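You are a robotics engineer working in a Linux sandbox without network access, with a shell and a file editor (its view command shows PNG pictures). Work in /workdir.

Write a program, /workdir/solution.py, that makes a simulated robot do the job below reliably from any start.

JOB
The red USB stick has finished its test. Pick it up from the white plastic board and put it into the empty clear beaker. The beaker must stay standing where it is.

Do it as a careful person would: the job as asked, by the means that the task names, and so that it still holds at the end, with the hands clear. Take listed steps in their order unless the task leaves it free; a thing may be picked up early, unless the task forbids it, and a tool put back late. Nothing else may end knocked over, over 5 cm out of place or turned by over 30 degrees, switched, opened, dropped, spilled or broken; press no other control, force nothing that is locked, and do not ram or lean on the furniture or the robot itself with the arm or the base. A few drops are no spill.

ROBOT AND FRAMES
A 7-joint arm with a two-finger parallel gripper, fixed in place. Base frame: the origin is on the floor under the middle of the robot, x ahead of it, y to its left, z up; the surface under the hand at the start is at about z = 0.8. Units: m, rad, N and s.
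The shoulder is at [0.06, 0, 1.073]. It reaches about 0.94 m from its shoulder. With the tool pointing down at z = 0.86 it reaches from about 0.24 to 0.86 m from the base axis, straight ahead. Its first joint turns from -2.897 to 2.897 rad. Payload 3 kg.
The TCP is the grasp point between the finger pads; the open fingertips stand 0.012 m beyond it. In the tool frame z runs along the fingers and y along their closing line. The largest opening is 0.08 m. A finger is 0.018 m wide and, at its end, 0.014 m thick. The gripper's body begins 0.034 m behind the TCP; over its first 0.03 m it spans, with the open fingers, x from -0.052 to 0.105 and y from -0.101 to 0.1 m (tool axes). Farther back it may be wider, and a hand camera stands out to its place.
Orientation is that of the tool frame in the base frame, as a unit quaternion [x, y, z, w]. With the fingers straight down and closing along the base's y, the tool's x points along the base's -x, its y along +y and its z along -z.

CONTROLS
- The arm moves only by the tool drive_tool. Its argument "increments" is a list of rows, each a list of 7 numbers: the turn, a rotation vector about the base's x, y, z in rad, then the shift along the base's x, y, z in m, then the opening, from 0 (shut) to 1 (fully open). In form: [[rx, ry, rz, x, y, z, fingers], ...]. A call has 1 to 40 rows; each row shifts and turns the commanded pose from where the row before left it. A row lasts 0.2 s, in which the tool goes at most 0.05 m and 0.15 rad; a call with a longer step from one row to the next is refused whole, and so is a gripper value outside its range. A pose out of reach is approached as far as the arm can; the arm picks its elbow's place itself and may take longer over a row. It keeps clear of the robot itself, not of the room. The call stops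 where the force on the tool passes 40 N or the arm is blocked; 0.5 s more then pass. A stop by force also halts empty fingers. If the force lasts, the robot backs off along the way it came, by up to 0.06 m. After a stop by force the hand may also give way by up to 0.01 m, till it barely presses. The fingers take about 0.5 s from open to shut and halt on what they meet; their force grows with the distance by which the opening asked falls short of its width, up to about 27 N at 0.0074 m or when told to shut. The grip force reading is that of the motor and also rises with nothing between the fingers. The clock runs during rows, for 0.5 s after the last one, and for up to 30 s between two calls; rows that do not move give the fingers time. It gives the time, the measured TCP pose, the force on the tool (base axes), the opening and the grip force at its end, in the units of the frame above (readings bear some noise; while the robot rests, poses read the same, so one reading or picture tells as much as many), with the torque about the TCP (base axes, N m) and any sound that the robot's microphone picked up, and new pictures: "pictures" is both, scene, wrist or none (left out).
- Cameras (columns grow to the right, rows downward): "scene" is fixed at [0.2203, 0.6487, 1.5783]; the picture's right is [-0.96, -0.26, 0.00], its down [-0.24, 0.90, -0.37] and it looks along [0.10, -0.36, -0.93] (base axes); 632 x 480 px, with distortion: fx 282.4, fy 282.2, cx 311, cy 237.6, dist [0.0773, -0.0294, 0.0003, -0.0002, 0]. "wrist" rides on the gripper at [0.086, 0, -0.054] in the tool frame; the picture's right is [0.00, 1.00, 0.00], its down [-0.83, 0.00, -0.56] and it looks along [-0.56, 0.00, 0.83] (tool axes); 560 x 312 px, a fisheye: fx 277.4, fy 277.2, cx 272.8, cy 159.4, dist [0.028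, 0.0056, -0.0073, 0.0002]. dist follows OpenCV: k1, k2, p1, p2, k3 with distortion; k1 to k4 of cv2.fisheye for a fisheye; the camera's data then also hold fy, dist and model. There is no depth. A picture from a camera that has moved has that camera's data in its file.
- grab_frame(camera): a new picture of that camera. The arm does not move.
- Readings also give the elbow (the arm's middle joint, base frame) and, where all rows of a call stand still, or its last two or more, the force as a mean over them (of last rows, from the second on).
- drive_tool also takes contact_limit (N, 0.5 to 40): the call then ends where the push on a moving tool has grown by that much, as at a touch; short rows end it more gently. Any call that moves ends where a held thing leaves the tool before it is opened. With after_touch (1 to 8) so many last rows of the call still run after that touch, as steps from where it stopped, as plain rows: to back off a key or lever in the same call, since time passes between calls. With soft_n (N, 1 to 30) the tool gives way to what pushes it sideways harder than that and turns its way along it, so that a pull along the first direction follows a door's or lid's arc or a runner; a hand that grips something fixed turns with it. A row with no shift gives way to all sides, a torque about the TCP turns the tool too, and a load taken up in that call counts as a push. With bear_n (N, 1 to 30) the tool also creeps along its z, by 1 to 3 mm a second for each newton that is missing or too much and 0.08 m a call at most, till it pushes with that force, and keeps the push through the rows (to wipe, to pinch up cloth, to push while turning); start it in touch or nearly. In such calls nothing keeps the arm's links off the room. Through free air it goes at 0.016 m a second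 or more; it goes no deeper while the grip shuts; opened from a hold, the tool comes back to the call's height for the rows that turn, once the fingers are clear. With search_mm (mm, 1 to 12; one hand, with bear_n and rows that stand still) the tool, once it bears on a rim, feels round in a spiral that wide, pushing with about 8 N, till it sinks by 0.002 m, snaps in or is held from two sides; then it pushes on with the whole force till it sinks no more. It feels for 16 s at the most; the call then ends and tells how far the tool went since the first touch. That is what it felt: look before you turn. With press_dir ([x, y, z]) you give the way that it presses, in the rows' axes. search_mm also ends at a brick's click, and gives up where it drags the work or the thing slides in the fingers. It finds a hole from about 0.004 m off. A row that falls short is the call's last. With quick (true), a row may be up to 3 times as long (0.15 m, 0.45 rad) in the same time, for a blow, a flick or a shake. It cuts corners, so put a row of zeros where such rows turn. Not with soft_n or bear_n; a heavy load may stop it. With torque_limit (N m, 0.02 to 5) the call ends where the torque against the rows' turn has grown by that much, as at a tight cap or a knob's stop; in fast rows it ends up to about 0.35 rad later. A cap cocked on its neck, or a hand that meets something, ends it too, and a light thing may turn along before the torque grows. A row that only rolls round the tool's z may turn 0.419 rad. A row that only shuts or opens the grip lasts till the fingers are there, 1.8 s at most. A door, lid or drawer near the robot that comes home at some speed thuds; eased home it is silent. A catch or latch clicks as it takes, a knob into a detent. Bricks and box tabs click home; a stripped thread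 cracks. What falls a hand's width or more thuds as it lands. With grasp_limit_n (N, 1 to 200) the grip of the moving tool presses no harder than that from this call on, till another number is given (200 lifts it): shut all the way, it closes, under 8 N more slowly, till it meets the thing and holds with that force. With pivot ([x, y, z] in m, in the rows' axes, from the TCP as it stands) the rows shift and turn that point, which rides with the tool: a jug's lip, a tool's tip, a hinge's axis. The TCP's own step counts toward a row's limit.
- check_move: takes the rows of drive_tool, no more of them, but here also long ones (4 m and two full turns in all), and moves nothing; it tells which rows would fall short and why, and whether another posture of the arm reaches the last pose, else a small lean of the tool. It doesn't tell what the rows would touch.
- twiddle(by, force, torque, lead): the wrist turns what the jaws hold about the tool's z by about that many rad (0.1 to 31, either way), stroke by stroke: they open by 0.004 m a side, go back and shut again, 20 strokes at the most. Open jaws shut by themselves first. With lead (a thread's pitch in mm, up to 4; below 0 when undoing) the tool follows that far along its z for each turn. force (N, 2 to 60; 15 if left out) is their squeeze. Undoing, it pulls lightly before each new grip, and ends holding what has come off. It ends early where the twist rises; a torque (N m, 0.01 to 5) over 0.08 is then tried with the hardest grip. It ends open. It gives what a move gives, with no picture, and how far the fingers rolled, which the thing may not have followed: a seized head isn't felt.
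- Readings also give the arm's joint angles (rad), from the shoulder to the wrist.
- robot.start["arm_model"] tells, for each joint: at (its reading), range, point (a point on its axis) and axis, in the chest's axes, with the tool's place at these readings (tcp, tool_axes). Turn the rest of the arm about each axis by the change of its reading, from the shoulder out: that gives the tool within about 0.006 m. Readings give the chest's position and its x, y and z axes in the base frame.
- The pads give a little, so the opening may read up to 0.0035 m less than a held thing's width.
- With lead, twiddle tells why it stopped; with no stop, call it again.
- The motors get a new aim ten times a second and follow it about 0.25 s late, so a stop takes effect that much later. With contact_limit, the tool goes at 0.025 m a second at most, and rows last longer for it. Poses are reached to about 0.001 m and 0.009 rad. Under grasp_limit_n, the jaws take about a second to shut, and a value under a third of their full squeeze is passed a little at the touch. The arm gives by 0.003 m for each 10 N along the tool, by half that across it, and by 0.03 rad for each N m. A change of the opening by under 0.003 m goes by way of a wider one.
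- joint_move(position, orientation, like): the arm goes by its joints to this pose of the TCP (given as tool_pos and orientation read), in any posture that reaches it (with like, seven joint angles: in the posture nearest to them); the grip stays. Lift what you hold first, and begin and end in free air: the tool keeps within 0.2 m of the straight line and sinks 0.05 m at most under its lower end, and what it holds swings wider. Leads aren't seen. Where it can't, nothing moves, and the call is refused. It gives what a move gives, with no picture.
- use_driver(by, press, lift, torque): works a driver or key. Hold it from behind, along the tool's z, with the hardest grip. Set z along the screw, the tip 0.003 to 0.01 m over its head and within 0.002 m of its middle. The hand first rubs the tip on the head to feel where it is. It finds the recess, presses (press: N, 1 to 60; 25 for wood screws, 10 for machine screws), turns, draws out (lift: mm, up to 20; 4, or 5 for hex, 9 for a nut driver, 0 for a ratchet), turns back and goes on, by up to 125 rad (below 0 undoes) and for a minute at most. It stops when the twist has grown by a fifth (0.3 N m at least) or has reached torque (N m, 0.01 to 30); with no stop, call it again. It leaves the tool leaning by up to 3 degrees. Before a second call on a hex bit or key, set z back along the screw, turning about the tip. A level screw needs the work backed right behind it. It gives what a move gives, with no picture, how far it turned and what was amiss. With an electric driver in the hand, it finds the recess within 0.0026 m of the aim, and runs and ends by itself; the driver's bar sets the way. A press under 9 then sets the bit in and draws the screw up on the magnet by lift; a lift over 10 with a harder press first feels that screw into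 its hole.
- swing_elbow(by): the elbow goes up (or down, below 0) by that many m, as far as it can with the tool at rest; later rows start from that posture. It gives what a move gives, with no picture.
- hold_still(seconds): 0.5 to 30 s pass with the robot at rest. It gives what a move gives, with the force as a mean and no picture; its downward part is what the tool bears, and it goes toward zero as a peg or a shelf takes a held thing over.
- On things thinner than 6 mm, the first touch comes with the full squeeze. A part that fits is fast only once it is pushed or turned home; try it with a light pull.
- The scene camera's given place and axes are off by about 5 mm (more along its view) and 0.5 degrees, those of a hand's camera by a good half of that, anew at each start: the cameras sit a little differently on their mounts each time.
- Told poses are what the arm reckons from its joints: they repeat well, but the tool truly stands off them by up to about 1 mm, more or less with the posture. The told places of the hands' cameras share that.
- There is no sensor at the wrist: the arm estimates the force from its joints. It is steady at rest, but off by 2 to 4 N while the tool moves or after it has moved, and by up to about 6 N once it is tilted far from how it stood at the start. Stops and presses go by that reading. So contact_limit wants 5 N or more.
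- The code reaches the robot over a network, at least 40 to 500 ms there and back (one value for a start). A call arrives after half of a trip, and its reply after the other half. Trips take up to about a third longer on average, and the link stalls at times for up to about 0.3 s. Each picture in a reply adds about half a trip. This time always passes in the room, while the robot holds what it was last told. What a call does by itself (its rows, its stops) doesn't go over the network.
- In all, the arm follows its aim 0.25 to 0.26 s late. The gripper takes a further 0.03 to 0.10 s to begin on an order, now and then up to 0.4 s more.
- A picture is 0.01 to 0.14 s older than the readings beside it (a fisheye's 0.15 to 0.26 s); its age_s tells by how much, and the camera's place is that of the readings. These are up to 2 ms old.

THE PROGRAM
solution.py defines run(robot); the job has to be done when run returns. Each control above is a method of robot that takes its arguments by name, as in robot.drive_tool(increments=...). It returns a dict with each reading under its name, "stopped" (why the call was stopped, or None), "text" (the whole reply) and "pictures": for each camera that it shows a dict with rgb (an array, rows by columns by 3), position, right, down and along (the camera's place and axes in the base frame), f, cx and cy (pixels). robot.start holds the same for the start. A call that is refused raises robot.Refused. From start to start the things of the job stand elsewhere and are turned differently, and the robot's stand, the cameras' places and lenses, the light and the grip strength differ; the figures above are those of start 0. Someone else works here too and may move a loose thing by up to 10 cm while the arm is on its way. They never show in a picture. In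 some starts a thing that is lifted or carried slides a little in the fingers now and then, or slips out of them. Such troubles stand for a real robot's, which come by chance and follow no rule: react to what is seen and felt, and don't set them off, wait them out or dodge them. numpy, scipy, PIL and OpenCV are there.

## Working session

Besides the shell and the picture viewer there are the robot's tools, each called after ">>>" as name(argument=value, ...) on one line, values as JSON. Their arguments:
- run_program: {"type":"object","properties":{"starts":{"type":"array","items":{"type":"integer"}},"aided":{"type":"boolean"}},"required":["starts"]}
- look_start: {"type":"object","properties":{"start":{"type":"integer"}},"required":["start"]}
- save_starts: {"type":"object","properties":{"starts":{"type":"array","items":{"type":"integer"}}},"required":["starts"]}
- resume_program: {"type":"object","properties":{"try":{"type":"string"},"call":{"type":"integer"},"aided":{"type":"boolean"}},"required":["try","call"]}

Start 0 reads:
t: 0.0
tool_pos: [-0.0464, 0.4588, 1.1473]
orientation: [0.0, 1.0, 0.001, 0.0]
contact_force: [0.0, 0.0, 0.0]
wrist_torque: [0.0, 0.0, 0.0]
grip_width: 0.0801
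finger_force: 0.0
joint angles: [0.906, -0.41, 0.778, 2.168, 0.295, 1.283, 1.555]
elbow: [-0.03, -0.021, 1.3861]
chest position: [0.0001, -0.0, 1.0731]
chest axes: [[1.0, 0.0, 0.0], [0.0, 1.0, 0.0], [0.0, 0.0, 1.0]]
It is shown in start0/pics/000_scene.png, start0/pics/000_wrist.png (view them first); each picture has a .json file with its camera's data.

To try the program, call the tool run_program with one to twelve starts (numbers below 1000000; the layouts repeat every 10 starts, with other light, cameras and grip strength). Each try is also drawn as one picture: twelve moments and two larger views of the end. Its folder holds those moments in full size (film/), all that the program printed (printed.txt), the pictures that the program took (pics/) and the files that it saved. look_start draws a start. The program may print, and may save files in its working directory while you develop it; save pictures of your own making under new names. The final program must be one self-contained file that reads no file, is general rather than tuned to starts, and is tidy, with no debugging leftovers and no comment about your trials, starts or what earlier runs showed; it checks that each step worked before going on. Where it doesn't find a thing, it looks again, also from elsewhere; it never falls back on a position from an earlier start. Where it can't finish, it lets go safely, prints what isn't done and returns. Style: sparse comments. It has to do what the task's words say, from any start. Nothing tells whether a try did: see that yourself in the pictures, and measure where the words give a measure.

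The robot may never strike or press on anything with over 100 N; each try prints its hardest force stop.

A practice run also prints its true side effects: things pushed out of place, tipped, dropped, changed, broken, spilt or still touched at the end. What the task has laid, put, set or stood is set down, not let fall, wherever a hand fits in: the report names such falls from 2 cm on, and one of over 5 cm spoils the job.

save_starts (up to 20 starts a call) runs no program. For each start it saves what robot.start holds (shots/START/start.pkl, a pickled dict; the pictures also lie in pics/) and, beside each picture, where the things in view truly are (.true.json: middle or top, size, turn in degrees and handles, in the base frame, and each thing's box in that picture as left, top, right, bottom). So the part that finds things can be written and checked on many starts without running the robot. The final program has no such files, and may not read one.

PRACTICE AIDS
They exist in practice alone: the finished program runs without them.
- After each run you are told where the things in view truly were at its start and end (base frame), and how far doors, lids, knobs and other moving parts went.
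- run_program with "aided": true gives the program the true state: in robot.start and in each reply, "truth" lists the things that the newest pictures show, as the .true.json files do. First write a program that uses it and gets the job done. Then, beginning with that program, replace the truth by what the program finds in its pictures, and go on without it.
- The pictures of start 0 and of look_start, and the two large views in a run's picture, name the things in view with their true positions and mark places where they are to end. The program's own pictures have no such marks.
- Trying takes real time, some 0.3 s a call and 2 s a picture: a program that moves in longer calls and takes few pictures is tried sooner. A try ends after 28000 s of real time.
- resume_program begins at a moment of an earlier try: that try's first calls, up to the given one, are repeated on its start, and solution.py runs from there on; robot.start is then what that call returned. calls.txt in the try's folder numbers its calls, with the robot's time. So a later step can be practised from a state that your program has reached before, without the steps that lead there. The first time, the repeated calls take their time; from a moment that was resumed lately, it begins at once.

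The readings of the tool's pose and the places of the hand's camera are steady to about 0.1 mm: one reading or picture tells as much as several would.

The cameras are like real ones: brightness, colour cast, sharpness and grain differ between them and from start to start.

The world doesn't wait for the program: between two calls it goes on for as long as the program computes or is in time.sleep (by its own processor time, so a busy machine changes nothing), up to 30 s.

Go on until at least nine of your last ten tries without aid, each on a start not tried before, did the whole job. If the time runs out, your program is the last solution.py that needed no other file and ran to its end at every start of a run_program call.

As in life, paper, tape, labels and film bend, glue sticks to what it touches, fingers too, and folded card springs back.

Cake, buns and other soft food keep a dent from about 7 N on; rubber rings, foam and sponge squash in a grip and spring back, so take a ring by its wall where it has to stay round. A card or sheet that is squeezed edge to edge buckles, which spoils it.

```bash
cd /workdir; ls -laR . | head -50; cat start0/pics/*.json; nproc; python3 -c "import cv2, scipy, numpy; print(cv2.__version__, scipy.__version__, numpy.__version__)"; pip list 2>/dev/null
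```

```text
.:
total 16
drwxr-xr-x  4 agent agent 4096 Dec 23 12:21 .
drwxr-xr-x 22 root  root  4096 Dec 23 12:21 ..
drwxr-xr-x  2 agent agent 4096 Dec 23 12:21 pics
drwxr-xr-x  3 agent agent 4096 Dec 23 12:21 start0

./pics:
total 8
drwxr-xr-x 2 agent agent 4096 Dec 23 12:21 .
drwxr-xr-x 4 agent agent 4096 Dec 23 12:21 ..

./start0:
total 12
drwxr-xr-x 3 agent agent 4096 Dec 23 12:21 .
drwxr-xr-x 4 agent agent 4096 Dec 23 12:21 ..
drwxr-xr-x 2 agent agent 4096 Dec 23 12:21 pics

./start0/pics:
total 644
drwxr-xr-x 2 agent agent   4096 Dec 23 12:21 .
drwxr-xr-x 3 agent agent   4096 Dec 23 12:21 ..
-rw-r--r-- 1 agent agent    277 Jan  1  1970 000_scene.json
-rw-r--r-- 1 agent agent 394096 Jan  1  1970 000_scene.png
-rw-r--r-- 1 agent agent    270 Jan  1  1970 000_wrist.json
-rw-r--r-- 1 agent agent 244219 Jan  1  1970 000_wrist.png
{"position": [0.2203, 0.6487, 1.5783], "right": [-0.9646, -0.2639, 0.0], "down": [-0.245, 0.8954, -0.3717], "along": [0.0981, -0.3585, -0.9283], "f": 282.4, "cx": 311.0, "cy": 237.6, "fy": 282.2, "dist": [0.0773, -0.0294, 0.0003, -0.0002, 0], "model": "radial", "age_s": 0.037}{"position": [-0.1318, 0.458, 1.202], "right": [-0.0002, 1.0, 0.0029], "down": [0.8263, -0.0014, 0.5632], "along": [0.5632, 0.0026, -0.8263], "f": 277.4, "cx": 272.8, "cy": 159.4, "fy": 277.2, "dist": [0.028, 0.0056, -0.0073, 0.0002], "model": "fisheye", "age_s": 0.183}2
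4.12.0 1.16.1 2.3.5
```

View /workdir/start0/pics/000_scene.png

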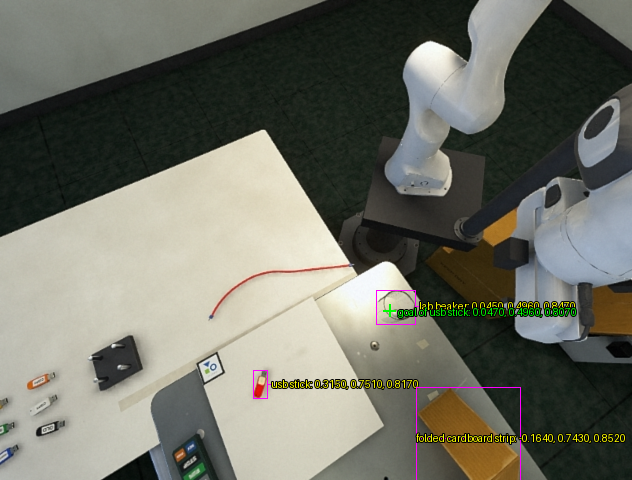

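View /workdir/start0/pics/000_wrist.png

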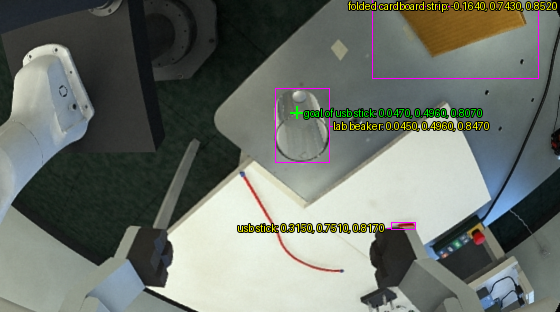

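>>> save_starts(starts=[0,1,2,3,4,5,6,7,8,9,10,11,12,13,14,15,16,17,18,19])

```text
shots/0: start.pkl, pics/000_scene.true.json, pics/000_wrist.true.json
shots/1: start.pkl, pics/000_scene.true.json, pics/000_wrist.true.json
shots/2: start.pkl, pics/000_scene.true.json, pics/000_wrist.true.json
shots/3: start.pkl, pics/000_scene.true.json, pics/000_wrist.true.json
shots/4: start.pkl, pics/000_scene.true.json, pics/000_wrist.true.json
shots/5: start.pkl, pics/000_scene.true.json, pics/000_wrist.true.json
shots/6: start.pkl, pics/000_scene.true.json, pics/000_wrist.true.json
shots/7: start.pkl, pics/000_scene.true.json, pics/000_wrist.true.json
shots/8: start.pkl, pics/000_scene.true.json, pics/000_wrist.true.json
shots/9: start.pkl, pics/000_scene.true.json, pics/000_wrist.true.json
shots/10: start.pkl, pics/000_scene.true.json, pics/000_wrist.true.json
shots/11: start.pkl, pics/000_scene.true.json, pics/000_wrist.true.json
shots/12: start.pkl, pics/000_scene.true.json, pics/000_wrist.true.json
shots/13: start.pkl, pics/000_scene.true.json, pics/000_wrist.true.json
shots/14: start.pkl, pics/000_scene.true.json, pics/000_wrist.true.json
shots/15: start.pkl, pics/000_scene.true.json, pics/000_wrist.true.json
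shots/16: start.pkl, pics/000_scene.true.json, pics/000_wrist.true.json
shots/17: start.pkl, pics/000_scene.true.json, pics/000_wrist.true.json
shots/18: start.pkl, pics/000_scene.true.json, pics/000_wrist.true.json
shots/19: start.pkl, pics/000_scene.true.json, pics/000_wrist.true.json
```

```bash
cd /workdir; ls shots/0 shots/0/pics; cat shots/0/pics/*.true.json; python3 -c "
import pickle
d=pickle.load(open('shots/0/start.pkl','rb'))
for k,v in d.items():
    if k!='pictures': print(k,':',v)
for k,v in d['pictures'].items():
    print(k,{a:(b if a!='rgb' else b.shape) for a,b in v.items()})
"
python3 -c "
import pickle,json
for s in range(20):
    d=pickle.load(open(f'/workdir/shots/{s}/start.pkl','rb'))
    print(s,d['tool_pos'],d['orientation'],d['pictures']['scene']['position'], d.get('chest position'), d.get('chest_position'))
    for c in ['scene']:
        t=json.load(open(f'/workdir/shots/{s}/pics/000_{c}.true.json'))
        print('   ',t)
"
```

```text
shots/0:
pics
start.pkl

shots/0/pics:
000_scene.json
000_scene.png
000_scene.true.json
000_wrist.json
000_wrist.png
000_wrist.true.json
{"time_s": 0.0, "things": [{"name": "usb stick", "centre": [0.315, 0.751, 0.817], "size": [0.057, 0.02, 0.009], "yaw": 91.0, "tilt": 0, "foot_top_z": [0.813, 0.821], "box": [253, 370, 267, 398]}, {"name": "lab beaker", "centre": [0.045, 0.496, 0.847], "size": [0.075, 0.071, 0.095], "yaw": 15.0, "tilt": 0, "foot_top_z": [0.8, 0.895], "box": [376, 290, 415, 324]}, {"name": "folded cardboard strip", "centre": [-0.164, 0.743, 0.852], "size": [0.102, 0.209, 0.104], "yaw": 48.0, "tilt": 0, "foot_top_z": [0.8, 0.904], "box": [416, 387, 520, 484]}]}{"time_s": 0.0, "things": [{"name": "usb stick", "centre": [0.315, 0.751, 0.817], "size": [0.057, 0.02, 0.009], "yaw": 91.0, "tilt": 0,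 "foot_top_z": [0.813, 0.821], "box": [391, 222, 415, 229]}, {"name": "lab beaker", "centre": [0.045, 0.496, 0.847], "size": [0.075, 0.071, 0.095], "yaw": 15.0, "tilt": 0, "foot_top_z": [0.8, 0.895], "box": [275, 88, 329, 162]}, {"name": "folded cardboard strip", "centre": [-0.164, 0.743, 0.852], "size": [0.102, 0.209, 0.104], "yaw": 48.0, "tilt": 0, "foot_top_z": [0.8, 0.904], "box": [372, -101, 538, 78]}]}stopped : None
text : t: 0.0
tool_pos: [-0.0464, 0.4588, 1.1473]
orientation: [0.0, 1.0, 0.001, 0.0]
contact_force: [0.0, 0.0, 0.0]
wrist_torque: [0.0, 0.0, 0.0]
grip_width: 0.0801
finger_force: 0.0
joint angles: [0.906, -0.41, 0.778, 2.168, 0.295, 1.283, 1.555]
elbow: [-0.03, -0.021, 1.3861]
chest position: [0.0001, -0.0, 1.0731]
chest axes: [[1.0, 0.0, 0.0], [0.0, 1.0, 0.0], [0.0, 0.0, 1.0]]
t : 0.0
tool_pos : [-0.0464, 0.4588, 1.1473]
orientation : [0.0, 1.0, 0.001, 0.0]
contact_force : [0.0, 0.0, 0.0]
wrist_torque : [0.0, 0.0, 0.0]
grip_width : 0.0801
finger_force : 0.0
joint angles : [0.906, -0.41, 0.778, 2.168, 0.295, 1.283, 1.555]
elbow : [-0.03, -0.021, 1.3861]
chest position : [0.0001, -0.0, 1.0731]
chest axes : [[1.0, 0.0, 0.0], [0.0, 1.0, 0.0], [0.0, 0.0, 1.0]]
arm_model : {'at': [0.90565, -0.40928, 0.77807, 2.1677, 0.29514, 1.28334, 1.55579], 'range': [[-2.86234, 2.86234], [-1.72788, 1.72788], [-2.86234, 2.86234], [0.10472, 3.03687], [-2.86234, 2.86234], [-0.57596, 3.12414], [-3.64774, 2.07694]], 'point': [[0.06, 0.0, 0.0], [0.06, 0.0, 0.0], [-0.0176, -0.099, 0.2899], [-0.0299, -0.0208, 0.3133], [-0.0478, 0.3702, 0.281], [-0.0478, 0.3702, 0.281], [-0.0465, 0.4585, 0.1742]], 'axis': [[0.0, 0.0, 1.0], [-0.7868, 0.6172, 0.0], [-0.2456, -0.3131, 0.9174], [-0.9579, -0.067, -0.2793], [0.0149, 0.9595, -0.2812], [-0.9999, 0.0155, -0.0002], [0.0003, 0.0023, -1.0]],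 'slides': [False, False, False, False, False, False, False], 'tcp': [-0.0464, 0.4587, 0.0742], 'tool_axes': [[-1.0, 0.0004, -0.0003], [0.0004, 1.0, 0.0023], [0.0003, 0.0023, -1.0]]}
scene {'position': array([0.2203, 0.6487, 1.5783]), 'right': array([-0.9646, -0.2639,  0.    ]), 'down': array([-0.245 ,  0.8954, -0.3717]), 'along': array([ 0.0981, -0.3585, -0.9283]), 'f': 282.4, 'cx': 311.0, 'cy': 237.6, 'fy': 282.2, 'dist': array([ 0.0773, -0.0294,  0.0003, -0.0002,  0.    ]), 'model': 'radial', 'age_s': 0.037, 'rgb': (480, 632, 3)}
wrist {'position': array([-0.1318,  0.458 ,  1.202 ]), 'right': array([-2.0e-04,  1.0e+00,  2.9e-03]), 'down': array([ 0.8263, -0.0014,  0.5632]), 'along': array([ 0.5632,  0.0026, -0.8263]), 'f': 277.4, 'cx': 272.8, 'cy': 159.4, 'fy': 277.2, 'dist': array([ 0.028 ,  0.0056, -0.0073,  0.0002]), 'model': 'fisheye', 'age_s': 0.183, 'rgb': (312, 560, 3)}
0 [-0.0464, 0.4588, 1.1473] [0.0, 1.0, 0.001, 0.0] [0.2203 0.6487 1.5783] [0.0001, -0.0, 1.0731] None
    {'time_s': 0.0, 'things': [{'name': 'usb stick', 'centre': [0.315, 0.751, 0.817], 'size': [0.057, 0.02, 0.009], 'yaw': 91.0, 'tilt': 0, 'foot_top_z': [0.813, 0.821], 'box': [253, 370, 267, 398]}, {'name': 'lab beaker', 'centre': [0.045, 0.496, 0.847], 'size': [0.075, 0.071, 0.095], 'yaw': 15.0, 'tilt': 0, 'foot_top_z': [0.8, 0.895], 'box': [376, 290, 415, 324]}, {'name': 'folded cardboard strip', 'centre': [-0.164, 0.743, 0.852], 'size': [0.102, 0.209, 0.104], 'yaw': 48.0, 'tilt': 0, 'foot_top_z': [0.8, 0.904], 'box': [416, 387, 520, 484]}]}
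1 [-0.0172, 0.4029, 1.1765] [-0.001, 1.0, 0.001, -0.001] [0.3991 0.6487 1.5784] [0.0001, 0.0002, 1.073] None
    {'time_s': 0.0, 'things': [{'name': 'usb stick', 'centre': [0.289, 0.735, 0.817], 'size': [0.057, 0.02, 0.009], 'yaw': 54.0, 'tilt': 0, 'foot_top_z': [0.813, 0.821], 'box': [367, 369, 377, 397]}, {'name': 'lab beaker', 'centre': [0.136, 0.419, 0.847], 'size': [0.075, 0.071, 0.095], 'yaw': 149.0, 'tilt': 0, 'foot_top_z': [0.8, 0.895], 'box': [330, 221, 359, 258]}, {'name': 'folded cardboard strip', 'centre': [-0.129, 0.636, 0.852], 'size': [0.102, 0.209, 0.104], 'yaw': 47.0, 'tilt': 0, 'foot_top_z': [0.8, 0.904], 'box': [425, 225, 506, 280]}]}
2 [0.4187, 0.283, 1.2038] [0.0, 1.0, 0.0, 0.0] [0.0516 0.4991 1.5786] [0.0, 0.0002, 1.0729] None
    {'time_s': 0.0, 'things': [{'name': 'usb stick', 'centre': [0.233, 0.625, 0.817], 'size': [0.057, 0.02, 0.009], 'yaw': -167.0, 'tilt': 0, 'foot_top_z': [0.813, 0.821], 'box': [228, 346, 245, 366]}, {'name': 'lab beaker', 'centre': [0.017, 0.519, 0.847], 'size': [0.075, 0.071, 0.095], 'yaw': 53.0, 'tilt': 0, 'foot_top_z': [0.8, 0.895], 'box': [294, 396, 328, 437]}, {'name': 'red test lead', 'centre': [0.396, 0.39, 0.803], 'corners': [[0.211, 0.299, 0.803], [0.211, 0.299, 0.803], [0.529, 0.516, 0.803], [0.53, 0.53, 0.803]], 'top_z': 0.803, 'box': [229, 254, 337, 302]}]}
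3 [0.0802, 0.5091, 1.1179] [0.0, 1.0, 0.0, 0.0] [0.2191 0.6496 1.4182] [-0.0001, -0.0, 1.0729] None
    {'time_s': 0.0, 'things': [{'name': 'usb stick', 'centre': [0.254, 0.52, 0.817], 'size': [0.057, 0.02, 0.009], 'yaw': -73.0, 'tilt': 0, 'foot_top_z': [0.813, 0.821], 'box': [228, 309, 258, 322]}, {'name': 'lab beaker', 'centre': [0.109, 0.445, 0.847], 'size': [0.075, 0.071, 0.095], 'yaw': 159.0, 'tilt': 0, 'foot_top_z': [0.8, 0.895], 'box': [213, 205, 260, 253]}, {'name': 'crimp pin', 'centre': [0.169, 0.332, 0.803], 'size': [0.016, 0.008, 0.006], 'yaw': -157.0, 'tilt': 0, 'foot_top_z': [0.8, 0.806], 'box': [179, 239, 184, 246]}, {'name': 'white plastic board', 'centre': [0.251, 0.682, 0.806], 'size': [0.328, 0.331, 0.013], 'yaw': 45.0, 'tilt': 0, 'foot_top_z': [0.8, 0.813], 'box': [208, 240, 445, 483]}, {'name': 'folded cardboard strip', 'centre': [-0.164, 0.672, 0.852], 'size': [0.102, 0.209, 0.104], 'yaw': 48.0, 'tilt': 0, 'foot_top_z': [0.8, 0.904], 'box': [335, 118, 438, 205]}, {'name': 'red test lead', 'centre': [0.361, 0.425, 0.803], 'corners': [[0.175, 0.335, 0.803], [0.175, 0.335, 0.803], [0.494, 0.551, 0.803], [0.495, 0.566, 0.803]], 'top_z': 0.803, 'box': [156, 246, 207, 467]}]}
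4 [-0.1573, 0.4929, 1.1696] [0.0, 1.0, 0.0, 0.0] [0.3977 0.6504 1.419 ] [-0.0, -0.0001, 1.0731] None
    {'time_s': 0.0, 'things': [{'name': 'usb stick', 'centre': [0.316, 0.675, 0.817], 'size': [0.057, 0.02, 0.009], 'yaw': 60.0, 'tilt': 0, 'foot_top_z': [0.813, 0.821], 'box': [299, 403, 328, 424]}, {'name': 'lab beaker', 'centre': [0.131, 0.479, 0.847], 'size': [0.075, 0.071, 0.095], 'yaw': 0.0, 'tilt': 0, 'foot_top_z': [0.8, 0.895], 'box': [184, 304, 231, 355]}, {'name': 'folded cardboard strip', 'centre': [-0.164, 0.672, 0.852], 'size': [0.102, 0.209, 0.104], 'yaw': 47.0, 'tilt': 0, 'foot_top_z': [0.8, 0.904], 'box': [250, 200, 314, 263]}]}
5 [0.0425, 0.5505, 1.1884] [0.0, 1.0, 0.0, 0.0] [0.3979 0.4995 1.4188] [-0.0001, 0.0, 1.073] None
    {'time_s': 0.0, 'things': [{'name': 'usb stick', 'centre': [0.289, 0.694, 0.817], 'size': [0.057, 0.02, 0.009], 'yaw': -15.0, 'tilt': 0, 'foot_top_z': [0.813, 0.821], 'box': [416, 390, 434, 425]}, {'name': 'lab beaker', 'centre': [-0.011, 0.504, 0.847], 'size': [0.075, 0.071, 0.095], 'yaw': 7.0, 'tilt': 0, 'foot_top_z': [0.8, 0.895], 'box': [339, 229, 370, 271]}, {'name': 'folded cardboard strip', 'centre': [-0.164, 0.672, 0.852], 'size': [0.102, 0.209, 0.104], 'yaw': 47.0, 'tilt': 0, 'foot_top_z': [0.8, 0.904], 'box': [378, 194, 454, 259]}]}
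6 [0.3465, 0.1503, 1.2112] [0.0, 1.0, -0.002, -0.001] [0.052  0.6478 1.4197] [-0.0001, -0.0, 1.0728] None
    {'time_s': 0.0, 'things': [{'name': 'usb stick', 'centre': [0.644, 0.287, 0.817], 'size': [0.057, 0.02, 0.009], 'yaw': -37.0, 'tilt': 0, 'foot_top_z': [0.813, 0.821], 'box': [249, 274, 255, 287]}, {'name': 'lab beaker', 'centre': [0.363, 0.458, 0.847], 'size': [0.075, 0.071, 0.095], 'yaw': -101.0, 'tilt': 0, 'foot_top_z': [0.8, 0.895], 'box': [245, 342, 282, 400]}]}
7 [-0.0363, 0.3884, 1.183] [0.0, 1.0, 0.0, 0.0] [0.2183 0.6501 1.5785] [-0.0, -0.0002, 1.073] None
    {'time_s': 0.0, 'things': [{'name': 'usb stick', 'centre': [0.226, 0.671, 0.817], 'size': [0.057, 0.02, 0.009], 'yaw': -155.0, 'tilt': 0, 'foot_top_z': [0.813, 0.821], 'box': [314, 370, 329, 395]}, {'name': 'lab beaker', 'centre': [-0.01, 0.502, 0.847], 'size': [0.075, 0.071, 0.095], 'yaw': 1.0, 'tilt': 0, 'foot_top_z': [0.8, 0.895], 'box': [241, 279, 270, 313]}]}
8 [0.3186, 0.2459, 1.1623] [0.0, 1.0, 0.0, 0.0] [0.0504 0.6489 1.5783] [0.0001, -0.0, 1.073] None
    {'time_s': 0.0, 'things': [{'name': 'usb stick', 'centre': [0.237, 0.636, 0.817], 'size': [0.057, 0.02, 0.009], 'yaw': -46.0, 'tilt': 0, 'foot_top_z': [0.813, 0.821], 'box': [250, 284, 261, 303]}, {'name': 'lab beaker', 'centre': [-0.003, 0.664, 0.847], 'size': [0.075, 0.071, 0.095], 'yaw': 139.0, 'tilt': 0, 'foot_top_z': [0.8, 0.895], 'box': [315, 319, 342, 348]}, {'name': 'crimp pin', 'centre': [0.169, 0.403, 0.803], 'size': [0.016, 0.008, 0.006], 'yaw': -157.0, 'tilt': 0, 'foot_top_z': [0.8, 0.806]}, {'name': 'red test lead', 'centre': [0.361, 0.496, 0.803], 'corners': [[0.176, 0.405, 0.803], [0.176, 0.405, 0.803], [0.494, 0.622, 0.803], [0.495, 0.636, 0.803]], 'top_z': 0.803, 'box': [182, 234, 301, 267]}]}
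9 [0.4719, 0.1212, 1.1625] [0.0, 1.0, 0.0, -0.001] [ 0.2193 -0.4967  1.4208] [0.0, -0.0001, 1.0729] None
    {'time_s': 0.0, 'things': [{'name': 'usb stick', 'centre': [0.662, 0.266, 0.817], 'size': [0.057, 0.02, 0.009], 'yaw': -101.0, 'tilt': 0, 'foot_top_z': [0.813, 0.821], 'box': [537, 396, 550, 416]}, {'name': 'lab beaker', 'centre': [0.389, 0.416, 0.847], 'size': [0.075, 0.071, 0.095], 'yaw': 31.0, 'tilt': 0, 'foot_top_z': [0.8, 0.895], 'box': [408, 326, 434, 364]}, {'name': 'red test lead', 'centre': [0.556, 0.045, 0.803], 'corners': [[0.361, 0.113, 0.803], [0.361, 0.113, 0.803], [0.739, 0.041, 0.803], [0.75, 0.05, 0.803]], 'top_z': 0.803, 'box': [425, 437, 517, 484]}, {'name': 'crimp pin', 'centre': [0.354, 0.115, 0.803], 'size': [0.016, 0.008, 0.006], 'yaw': 158.0, 'tilt': 0, 'foot_top_z': [0.8, 0.806], 'box': [418, 434, 426, 440]}, {'name': 'white plastic board', 'centre': [0.66, 0.305, 0.806], 'size': [0.328, 0.331, 0.013], 'yaw': 0.0, 'tilt': 0, 'foot_top_z': [0.8, 0.813], 'box': [451, 349, 637, 468]}]}
10 [0.228, 0.5115, 1.2162] [0.001, 1.0, 0.0, 0.0] [0.052  0.6493 1.4187] [-0.0002, -0.0, 1.0729] None
    {'time_s': 0.0, 'things': [{'name': 'usb stick', 'centre': [0.316, 0.751, 0.817], 'size': [0.057, 0.02, 0.009], 'yaw': 91.0, 'tilt': 0, 'foot_top_z': [0.813, 0.821], 'box': [231, 302, 255, 314]}, {'name': 'lab beaker', 'centre': [0.045, 0.496, 0.847], 'size': [0.075, 0.071, 0.095], 'yaw': 15.0, 'tilt': 0, 'foot_top_z': [0.8, 0.895], 'box': [370, 369, 421, 418]}, {'name': 'red test lead', 'centre': [0.361, 0.496, 0.803], 'corners': [[0.176, 0.405, 0.803], [0.176, 0.405, 0.803], [0.494, 0.622, 0.803], [0.495, 0.636, 0.803]], 'top_z': 0.803, 'box': [274, 239, 395, 321]}]}
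11 [-0.1167, 0.4208, 1.1864] [0.0, 1.0, 0.001, 0.0] [0.399  0.6485 1.5786] [-0.0002, 0.0001, 1.0731] None
    {'time_s': 0.0, 'things': [{'name': 'usb stick', 'centre': [0.289, 0.735, 0.817], 'size': [0.057, 0.02, 0.009], 'yaw': 54.0, 'tilt': 0, 'foot_top_z': [0.813, 0.821], 'box': [365, 391, 374, 420]}, {'name': 'lab beaker', 'centre': [0.136, 0.419, 0.847], 'size': [0.075, 0.071, 0.095], 'yaw': 149.0, 'tilt': 0, 'foot_top_z': [0.8, 0.895], 'box': [332, 251, 358, 285]}, {'name': 'folded cardboard strip', 'centre': [-0.129, 0.636, 0.852], 'size': [0.102, 0.209, 0.104], 'yaw': 47.0, 'tilt': 0, 'foot_top_z': [0.8, 0.904], 'box': [416, 258, 492, 309]}]}
12 [-0.041, 0.4137, 1.1685] [0.0, 1.0, 0.0, 0.0] [0.3982 0.6496 1.5786] [0.0001, 0.0001, 1.0728] None
    {'time_s': 0.0, 'things': [{'name': 'usb stick', 'centre': [0.233, 0.625, 0.817], 'size': [0.057, 0.02, 0.009], 'yaw': -167.0, 'tilt': 0, 'foot_top_z': [0.813, 0.821], 'box': [313, 319, 320, 341]}, {'name': 'lab beaker', 'centre': [0.017, 0.519, 0.847], 'size': [0.075, 0.071, 0.095], 'yaw': 53.0, 'tilt': 0, 'foot_top_z': [0.8, 0.895], 'box': [286, 233, 309, 267]}, {'name': 'folded cardboard strip', 'centre': [-0.129, 0.636, 0.852], 'size': [0.102, 0.209, 0.104], 'yaw': 47.0, 'tilt': 0, 'foot_top_z': [0.8, 0.904], 'box': [309, 197, 373, 253]}]}
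13 [0.501, 0.2471, 1.1485] [0.0, 1.0, 0.0, 0.0] [0.0515 0.6492 1.5785] [0.0, -0.0001, 1.0729] None
    {'time_s': 0.0, 'things': [{'name': 'usb stick', 'centre': [0.254, 0.52, 0.817], 'size': [0.057, 0.02, 0.009], 'yaw': -73.0, 'tilt': 0, 'foot_top_z': [0.813, 0.821], 'box': [310, 282, 327, 298]}, {'name': 'lab beaker', 'centre': [0.109, 0.445, 0.847], 'size': [0.075, 0.071, 0.095], 'yaw': 159.0, 'tilt': 0, 'foot_top_z': [0.8, 0.895], 'box': [355, 304, 390, 341]}, {'name': 'red test lead', 'centre': [0.361, 0.425, 0.803], 'corners': [[0.176, 0.335, 0.803], [0.176, 0.335, 0.803], [0.494, 0.551, 0.803], [0.495, 0.566, 0.803]], 'top_z': 0.803, 'box': [272, 228, 388, 289]}]}
14 [-0.0008, 0.4801, 1.1235] [0.0, 1.0, -0.001, 0.0] [0.3991 0.6488 1.5784] [0.0001, -0.0, 1.0731] None
    {'time_s': 0.0, 'things': [{'name': 'usb stick', 'centre': [0.316, 0.675, 0.817], 'size': [0.057, 0.02, 0.009], 'yaw': 60.0, 'tilt': 0, 'foot_top_z': [0.813, 0.821], 'box': [343, 350, 354, 377]}, {'name': 'lab beaker', 'centre': [0.13, 0.479, 0.847], 'size': [0.075, 0.071, 0.095], 'yaw': 0.0, 'tilt': 0, 'foot_top_z': [0.8, 0.895], 'box': [346, 236, 377, 273]}, {'name': 'folded cardboard strip', 'centre': [-0.164, 0.672, 0.852], 'size': [0.102, 0.209, 0.104], 'yaw': 48.0, 'tilt': 0, 'foot_top_z': [0.8, 0.904], 'box': [445, 228, 529, 283]}]}
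15 [0.2425, 0.4914, 1.1345] [0.0, 1.0, 0.0, 0.0] [0.0514 0.6498 1.4184] [-0.0, 0.0, 1.0729] None
    {'time_s': 0.0, 'things': [{'name': 'usb stick', 'centre': [0.289, 0.694, 0.817], 'size': [0.057, 0.02, 0.009], 'yaw': -15.0, 'tilt': 0, 'foot_top_z': [0.813, 0.821], 'box': [279, 233, 289, 254]}, {'name': 'lab beaker', 'centre': [-0.011, 0.504, 0.847], 'size': [0.075, 0.071, 0.095], 'yaw': 7.0, 'tilt': 0, 'foot_top_z': [0.8, 0.895], 'box': [360, 345, 408, 391]}, {'name': 'red test lead', 'centre': [0.361, 0.425, 0.803], 'corners': [[0.176, 0.335, 0.803], [0.176, 0.335, 0.803], [0.494, 0.551, 0.803], [0.495, 0.566, 0.803]], 'top_z': 0.803, 'box': [323, 176, 428, 274]}, {'name': 'crimp pin', 'centre': [0.169, 0.332, 0.803], 'size': [0.016, 0.008, 0.006], 'yaw': -157.0, 'tilt': 0, 'foot_top_z': [0.8, 0.806]}, {'name': 'white plastic board', 'centre': [0.252, 0.682, 0.806], 'size': [0.328, 0.331, 0.013], 'yaw': 45.0, 'tilt': 0, 'foot_top_z': [0.8, 0.813], 'box': [196, 181, 378, 359]}, {'name': 'camera target plate', 'centre': [0.445, 0.68, 0.813], 'size': [0.054, 0.054, 0.002], 'yaw': 44.0, 'tilt': 0, 'foot_top_z': [0.813, 0.814], 'box': [272, 182, 299, 205]}]}
16 [0.4093, 0.1273, 1.2103] [0.0, 1.0, 0.0, -0.001] [0.052  0.648  1.4196] [0.0, 0.0002, 1.073] None
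    {'time_s': 0.0, 'things': [{'name': 'usb stick', 'centre': [0.644, 0.287, 0.817], 'size': [0.057, 0.02, 0.009], 'yaw': -37.0, 'tilt': 0, 'foot_top_z': [0.813, 0.821], 'box': [261, 262, 268, 275]}, {'name': 'lab beaker', 'centre': [0.363, 0.458, 0.847], 'size': [0.075, 0.071, 0.095], 'yaw': -101.0, 'tilt': 0, 'foot_top_z': [0.8, 0.895], 'box': [258, 323, 292, 375]}, {'name': 'crimp pin', 'centre': [0.354, 0.165, 0.803], 'size': [0.016, 0.008, 0.006], 'yaw': 158.0, 'tilt': 0, 'foot_top_z': [0.8, 0.806]}, {'name': 'red test lead', 'centre': [0.556, 0.095, 0.803], 'corners': [[0.361, 0.163, 0.803], [0.361, 0.163, 0.803], [0.739, 0.091, 0.803], [0.75, 0.1, 0.803]], 'top_z': 0.803, 'box': [287, 236, 354, 295]}]}
17 [0.3334, 0.3637, 1.1245] [0.0, 1.0, 0.0, 0.0] [0.0518 0.6493 1.4187] [0.0002, -0.0, 1.0733] None
    {'time_s': 0.0, 'things': [{'name': 'usb stick', 'centre': [0.226, 0.671, 0.817], 'size': [0.057, 0.02, 0.009], 'yaw': -155.0, 'tilt': 0, 'foot_top_z': [0.813, 0.821], 'box': [270, 308, 289, 329]}, {'name': 'lab beaker', 'centre': [-0.01, 0.502, 0.847], 'size': [0.075, 0.071, 0.095], 'yaw': 1.0, 'tilt': 0, 'foot_top_z': [0.8, 0.895], 'box': [372, 377, 425, 430]}, {'name': 'red test lead', 'centre': [0.29, 0.425, 0.803], 'corners': [[0.105, 0.335, 0.803], [0.105, 0.335, 0.803], [0.423, 0.551, 0.803], [0.424, 0.566, 0.803]], 'top_z': 0.803, 'box': [295, 240, 425, 319]}, {'name': 'crimp pin', 'centre': [0.098, 0.332, 0.803], 'size': [0.016, 0.008, 0.006], 'yaw': -157.0, 'tilt': 0, 'foot_top_z': [0.8, 0.806]}, {'name': 'camera target plate', 'centre': [0.374, 0.68, 0.813], 'size': [0.054, 0.054, 0.002], 'yaw': 44.0, 'tilt': 0, 'foot_top_z': [0.813, 0.814], 'box': [248, 257, 275, 281]}]}
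18 [-0.1251, 0.4769, 1.1521] [0.0, 1.0, 0.0, 0.0] [0.3975 0.5009 1.4193] [-0.0001, -0.0001, 1.0729] None
    {'time_s': 0.0, 'things': [{'name': 'usb stick', 'centre': [0.237, 0.636, 0.817], 'size': [0.057, 0.02, 0.009], 'yaw': -46.0, 'tilt': 0, 'foot_top_z': [0.813, 0.821], 'box': [336, 375, 352, 407]}, {'name': 'lab beaker', 'centre': [-0.003, 0.664, 0.847], 'size': [0.075, 0.071, 0.095], 'yaw': 139.0, 'tilt': 0, 'foot_top_z': [0.8, 0.895], 'box': [303, 266, 330, 308]}, {'name': 'folded cardboard strip', 'centre': [-0.164, 0.743, 0.852], 'size': [0.102, 0.209, 0.104], 'yaw': 47.0, 'tilt': 0, 'foot_top_z': [0.8, 0.904], 'box': [294, 222, 345, 274]}]}
19 [0.2117, 0.4065, 1.1209] [0.0, 1.0, 0.0, 0.0] [ 0.4007 -0.497   1.58  ] [-0.0002, -0.0002, 1.0731] None
    {'time_s': 0.0, 'things': [{'name': 'usb stick', 'centre': [0.662, 0.266, 0.817], 'size': [0.057, 0.02, 0.009], 'yaw': -101.0, 'tilt': 0, 'foot_top_z': [0.813, 0.821], 'box': [336, 309, 342, 321]}, {'name': 'lab beaker', 'centre': [0.389, 0.416, 0.847], 'size': [0.075, 0.071, 0.095], 'yaw': 31.0, 'tilt': 0, 'foot_top_z': [0.8, 0.895], 'box': [258, 279, 276, 307]}, {'name': 'folded cardboard strip', 'centre': [0.359, 0.591, 0.852], 'size': [0.102, 0.209, 0.104], 'yaw': 3.0, 'tilt': 0, 'foot_top_z': [0.8, 0.904], 'box': [246, 257, 271, 294]}]}
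```

```bash
cd /workdir; mkdir -p v; python3 -c "
import cv2,numpy as np
for k in range(4):
    ims=[cv2.imread(f'shots/{s}/pics/000_scene.png') for s in range(k*6,min(20,k*6+6))]
    print([i.shape for i in ims])
    ims=[cv2.resize(i,(632,480)) for i in ims]
    while len(ims)<6: ims.append(ims[0]*0)
    cv2.imwrite(f'v/s{k}.png',np.vstack([np.hstack(ims[:3]),np.hstack(ims[3:])]))
ims=[cv2.imread(f'shots/{s}/pics/000_wrist.png') for s in range(20)]
print([i.shape for i in ims])
ims=[cv2.resize(i,(560,312)) for i in ims]
cv2.imwrite('v/w0.png',np.vstack([np.hstack(ims[i*3:i*3+3]) for i in range(4)]))
cv2.imwrite('v/w1.png',np.vstack([np.hstack(ims[11+i*3:11+i*3+3]) for i in range(3)]))
"; for s in 0 1 2 3 4 5 6 7 8 9; do cat shots/$s/pics/000_wrist.json; echo; cat shots/$s/pics/000_scene.json; echo; done
```

```text
[(480, 632, 3), (480, 632, 3), (480, 632, 3), (480, 632, 3), (480, 632, 3), (480, 632, 3)]
[(480, 632, 3), (480, 632, 3), (480, 632, 3), (480, 632, 3), (480, 632, 3), (480, 632, 3)]
[(480, 632, 3), (480, 632, 3), (480, 632, 3), (480, 632, 3), (480, 632, 3), (480, 632, 3)]
[(480, 632, 3), (480, 632, 3)]
[(312, 560, 3), (312, 560, 3), (312, 560, 3), (312, 560, 3), (312, 560, 3), (312, 560, 3), (312, 560, 3), (312, 560, 3), (312, 560, 3), (312, 560, 3), (312, 560, 3), (312, 560, 3), (312, 560, 3), (312, 560, 3), (312, 560, 3), (312, 560, 3), (312, 560, 3), (312, 560, 3), (312, 560, 3), (312, 560, 3)]
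{"position": [-0.1318, 0.458, 1.202], "right": [-0.0002, 1.0, 0.0029], "down": [0.8263, -0.0014, 0.5632], "along": [0.5632, 0.0026, -0.8263], "f": 277.4, "cx": 272.8, "cy": 159.4, "fy": 277.2, "dist": [0.028, 0.0056, -0.0073, 0.0002], "model": "fisheye", "age_s": 0.183}
{"position": [0.2203, 0.6487, 1.5783], "right": [-0.9646, -0.2639, 0.0], "down": [-0.245, 0.8954, -0.3717], "along": [0.0981, -0.3585, -0.9283], "f": 282.4, "cx": 311.0, "cy": 237.6, "fy": 282.2, "dist": [0.0773, -0.0294, 0.0003, -0.0002, 0], "model": "radial", "age_s": 0.037}
{"position": [-0.1025, 0.4024, 1.2313], "right": [-0.0006, 1.0, 0.0034], "down": [0.8276, -0.0015, 0.5613], "along": [0.5613, 0.0032, -0.8276], "f": 277.4, "cx": 272.8, "cy": 159.4, "fy": 277.2, "dist": [0.028, 0.0056, -0.0073, 0.0002], "model": "fisheye", "age_s": 0.217}
{"position": [0.3991, 0.6487, 1.5784], "right": [-0.8261, 0.5636, 0.0], "down": [0.5083, 0.745, -0.432], "along": [-0.2434, -0.3568, -0.9019], "f": 288.8, "cx": 311.0, "cy": 237.6, "fy": 288.6, "dist": [0.0773, -0.0294, 0.0003, -0.0002, 0], "model": "radial", "age_s": 0.096}
{"position": [0.3323, 0.2844, 1.2586], "right": [0.0005, 1.0, -0.0003], "down": [0.8259, -0.0002, 0.5638], "along": [0.5638, -0.0006, -0.8259], "f": 277.4, "cx": 272.8, "cy": 159.4, "fy": 277.2, "dist": [0.028, 0.0056, -0.0073, 0.0002], "model": "fisheye", "age_s": 0.195}
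{"position": [0.0516, 0.4991, 1.5786], "right": [-0.53, -0.848, 0.0], "down": [-0.7219, 0.4512, -0.5247], "along": [0.4449, -0.2781, -0.8513], "f": 243.8, "cx": 311.0, "cy": 237.6, "fy": 243.6, "dist": [0.0773, -0.0294, 0.0003, -0.0002, 0], "model": "radial", "age_s": 0.03}
{"position": [-0.0047, 0.5097, 1.1728], "right": [-0.0008, 1.0, 0.0021], "down": [0.8274, -0.0005, 0.5616], "along": [0.5616, 0.0022, -0.8274], "f": 277.4, "cx": 272.8, "cy": 159.4, "fy": 277.2, "dist": [0.028, 0.0056, -0.0073, 0.0002], "model": "fisheye", "age_s": 0.182}
{"position": [0.2191, 0.6496, 1.4182], "right": [-0.3812, 0.9245, 0.0], "down": [0.8895, 0.3668, -0.2724], "along": [-0.2518, -0.1038, -0.9622], "f": 295.8, "cx": 311.0, "cy": 237.6, "fy": 295.6, "dist": [0.0773, -0.0294, 0.0003, -0.0002, 0], "model": "radial", "age_s": 0.036}
{"position": [-0.2437, 0.4917, 1.2243], "right": [-0.0004, 1.0, 0.0013], "down": [0.8268, -0.0004, 0.5625], "along": [0.5625, 0.0014, -0.8268], "f": 277.4, "cx": 272.8, "cy": 159.4, "fy": 277.2, "dist": [0.028, 0.0056, -0.0073, 0.0002], "model": "fisheye", "age_s": 0.165}
{"position": [0.3977, 0.6504, 1.419], "right": [0.187, 0.9824, 0.0], "down": [0.7405, -0.141, -0.6571], "along": [-0.6455, 0.1229, -0.7538], "f": 258.6, "cx": 311.0, "cy": 237.6, "fy": 258.5, "dist": [0.0773, -0.0294, 0.0003, -0.0002, 0], "model": "radial", "age_s": 0.042}
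{"position": [-0.0439, 0.5498, 1.2431], "right": [0.0009, 1.0, -0.0011], "down": [0.8268, -0.0002, 0.5624], "along": [0.5624, -0.0015, -0.8268], "f": 277.4, "cx": 272.8, "cy": 159.4, "fy": 277.2, "dist": [0.028, 0.0056, -0.0073, 0.0002], "model": "fisheye", "age_s": 0.181}
{"position": [0.3979, 0.4995, 1.4188], "right": [-0.2624, 0.965, 0.0], "down": [0.7617, 0.2071, -0.6139], "along": [-0.5924, -0.1611, -0.7894], "f": 258.7, "cx": 311.0, "cy": 237.6, "fy": 258.5, "dist": [0.0773, -0.0294, 0.0003, -0.0002, 0], "model": "radial", "age_s": 0.051}
{"position": [0.2604, 0.1514, 1.2659], "right": [-0.0001, 1.0, -0.0039], "down": [0.8273, 0.0023, 0.5617], "along": [0.5617, -0.0031, -0.8273], "f": 277.4, "cx": 272.8, "cy": 159.4, "fy": 277.2, "dist": [0.028, 0.0056, -0.0073, 0.0002], "model": "fisheye", "age_s": 0.245}
{"position": [0.052, 0.6478, 1.4197], "right": [-0.7373, -0.6755, 0.0], "down": [-0.3754, 0.4097, -0.8314], "along": [0.5616, -0.613, -0.5557], "f": 276.0, "cx": 311.0, "cy": 237.6, "fy": 275.8, "dist": [0.0773, -0.0294, 0.0003, -0.0002, 0], "model": "radial", "age_s": 0.084}
{"position": [-0.1228, 0.3892, 1.2379], "right": [0.0003, 1.0, -0.0004], "down": [0.8273, -0.0001, 0.5618], "along": [0.5618, -0.0005, -0.8273], "f": 277.4, "cx": 272.8, "cy": 159.4, "fy": 277.2, "dist": [0.028, 0.0056, -0.0073, 0.0002], "model": "fisheye", "age_s": 0.258}
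{"position": [0.2183, 0.6501, 1.5785], "right": [0.0871, 0.9962, 0.0], "down": [0.8673, -0.0758, -0.492], "along": [-0.4902, 0.0429, -0.8706], "f": 248.3, "cx": 311.0, "cy": 237.6, "fy": 248.2, "dist": [0.0773, -0.0294, 0.0003, -0.0002, 0], "model": "radial", "age_s": 0.066}
{"position": [0.2321, 0.2471, 1.2172], "right": [-0.0019, 1.0, 0.0018], "down": [0.8276, 0.0006, 0.5614], "along": [0.5614, 0.0025, -0.8276], "f": 277.4, "cx": 272.8, "cy": 159.4, "fy": 277.2, "dist": [0.028, 0.0056, -0.0073, 0.0002], "model": "fisheye", "age_s": 0.185}
{"position": [0.0504, 0.6489, 1.5783], "right": [-0.9412, -0.3379, 0.0], "down": [-0.3204, 0.8926, -0.3173], "along": [0.1072, -0.2987, -0.9483], "f": 238.9, "cx": 311.0, "cy": 237.6, "fy": 238.7, "dist": [0.0773, -0.0294, 0.0003, -0.0002, 0], "model": "radial", "age_s": 0.051}
{"position": [0.3857, 0.1195, 1.2174], "right": [-0.0007, 1.0, 0.0006], "down": [0.8279, 0.0003, 0.5608], "along": [0.5608, 0.0008, -0.8279], "f": 277.4, "cx": 272.8, "cy": 159.4, "fy": 277.2, "dist": [0.028, 0.0056, -0.0073, 0.0002], "model": "fisheye", "age_s": 0.185}
{"position": [0.2193, -0.4967, 1.4208], "right": [0.9788, 0.2049, 0.0], "down": [0.0501, -0.2394, -0.9696], "along": [-0.1987, 0.9491, -0.2445], "f": 294.3, "cx": 311.0, "cy": 237.6, "fy": 294.1, "dist": [0.0773, -0.0294, 0.0003, -0.0002, 0], "model": "radial", "age_s": 0.065}
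```

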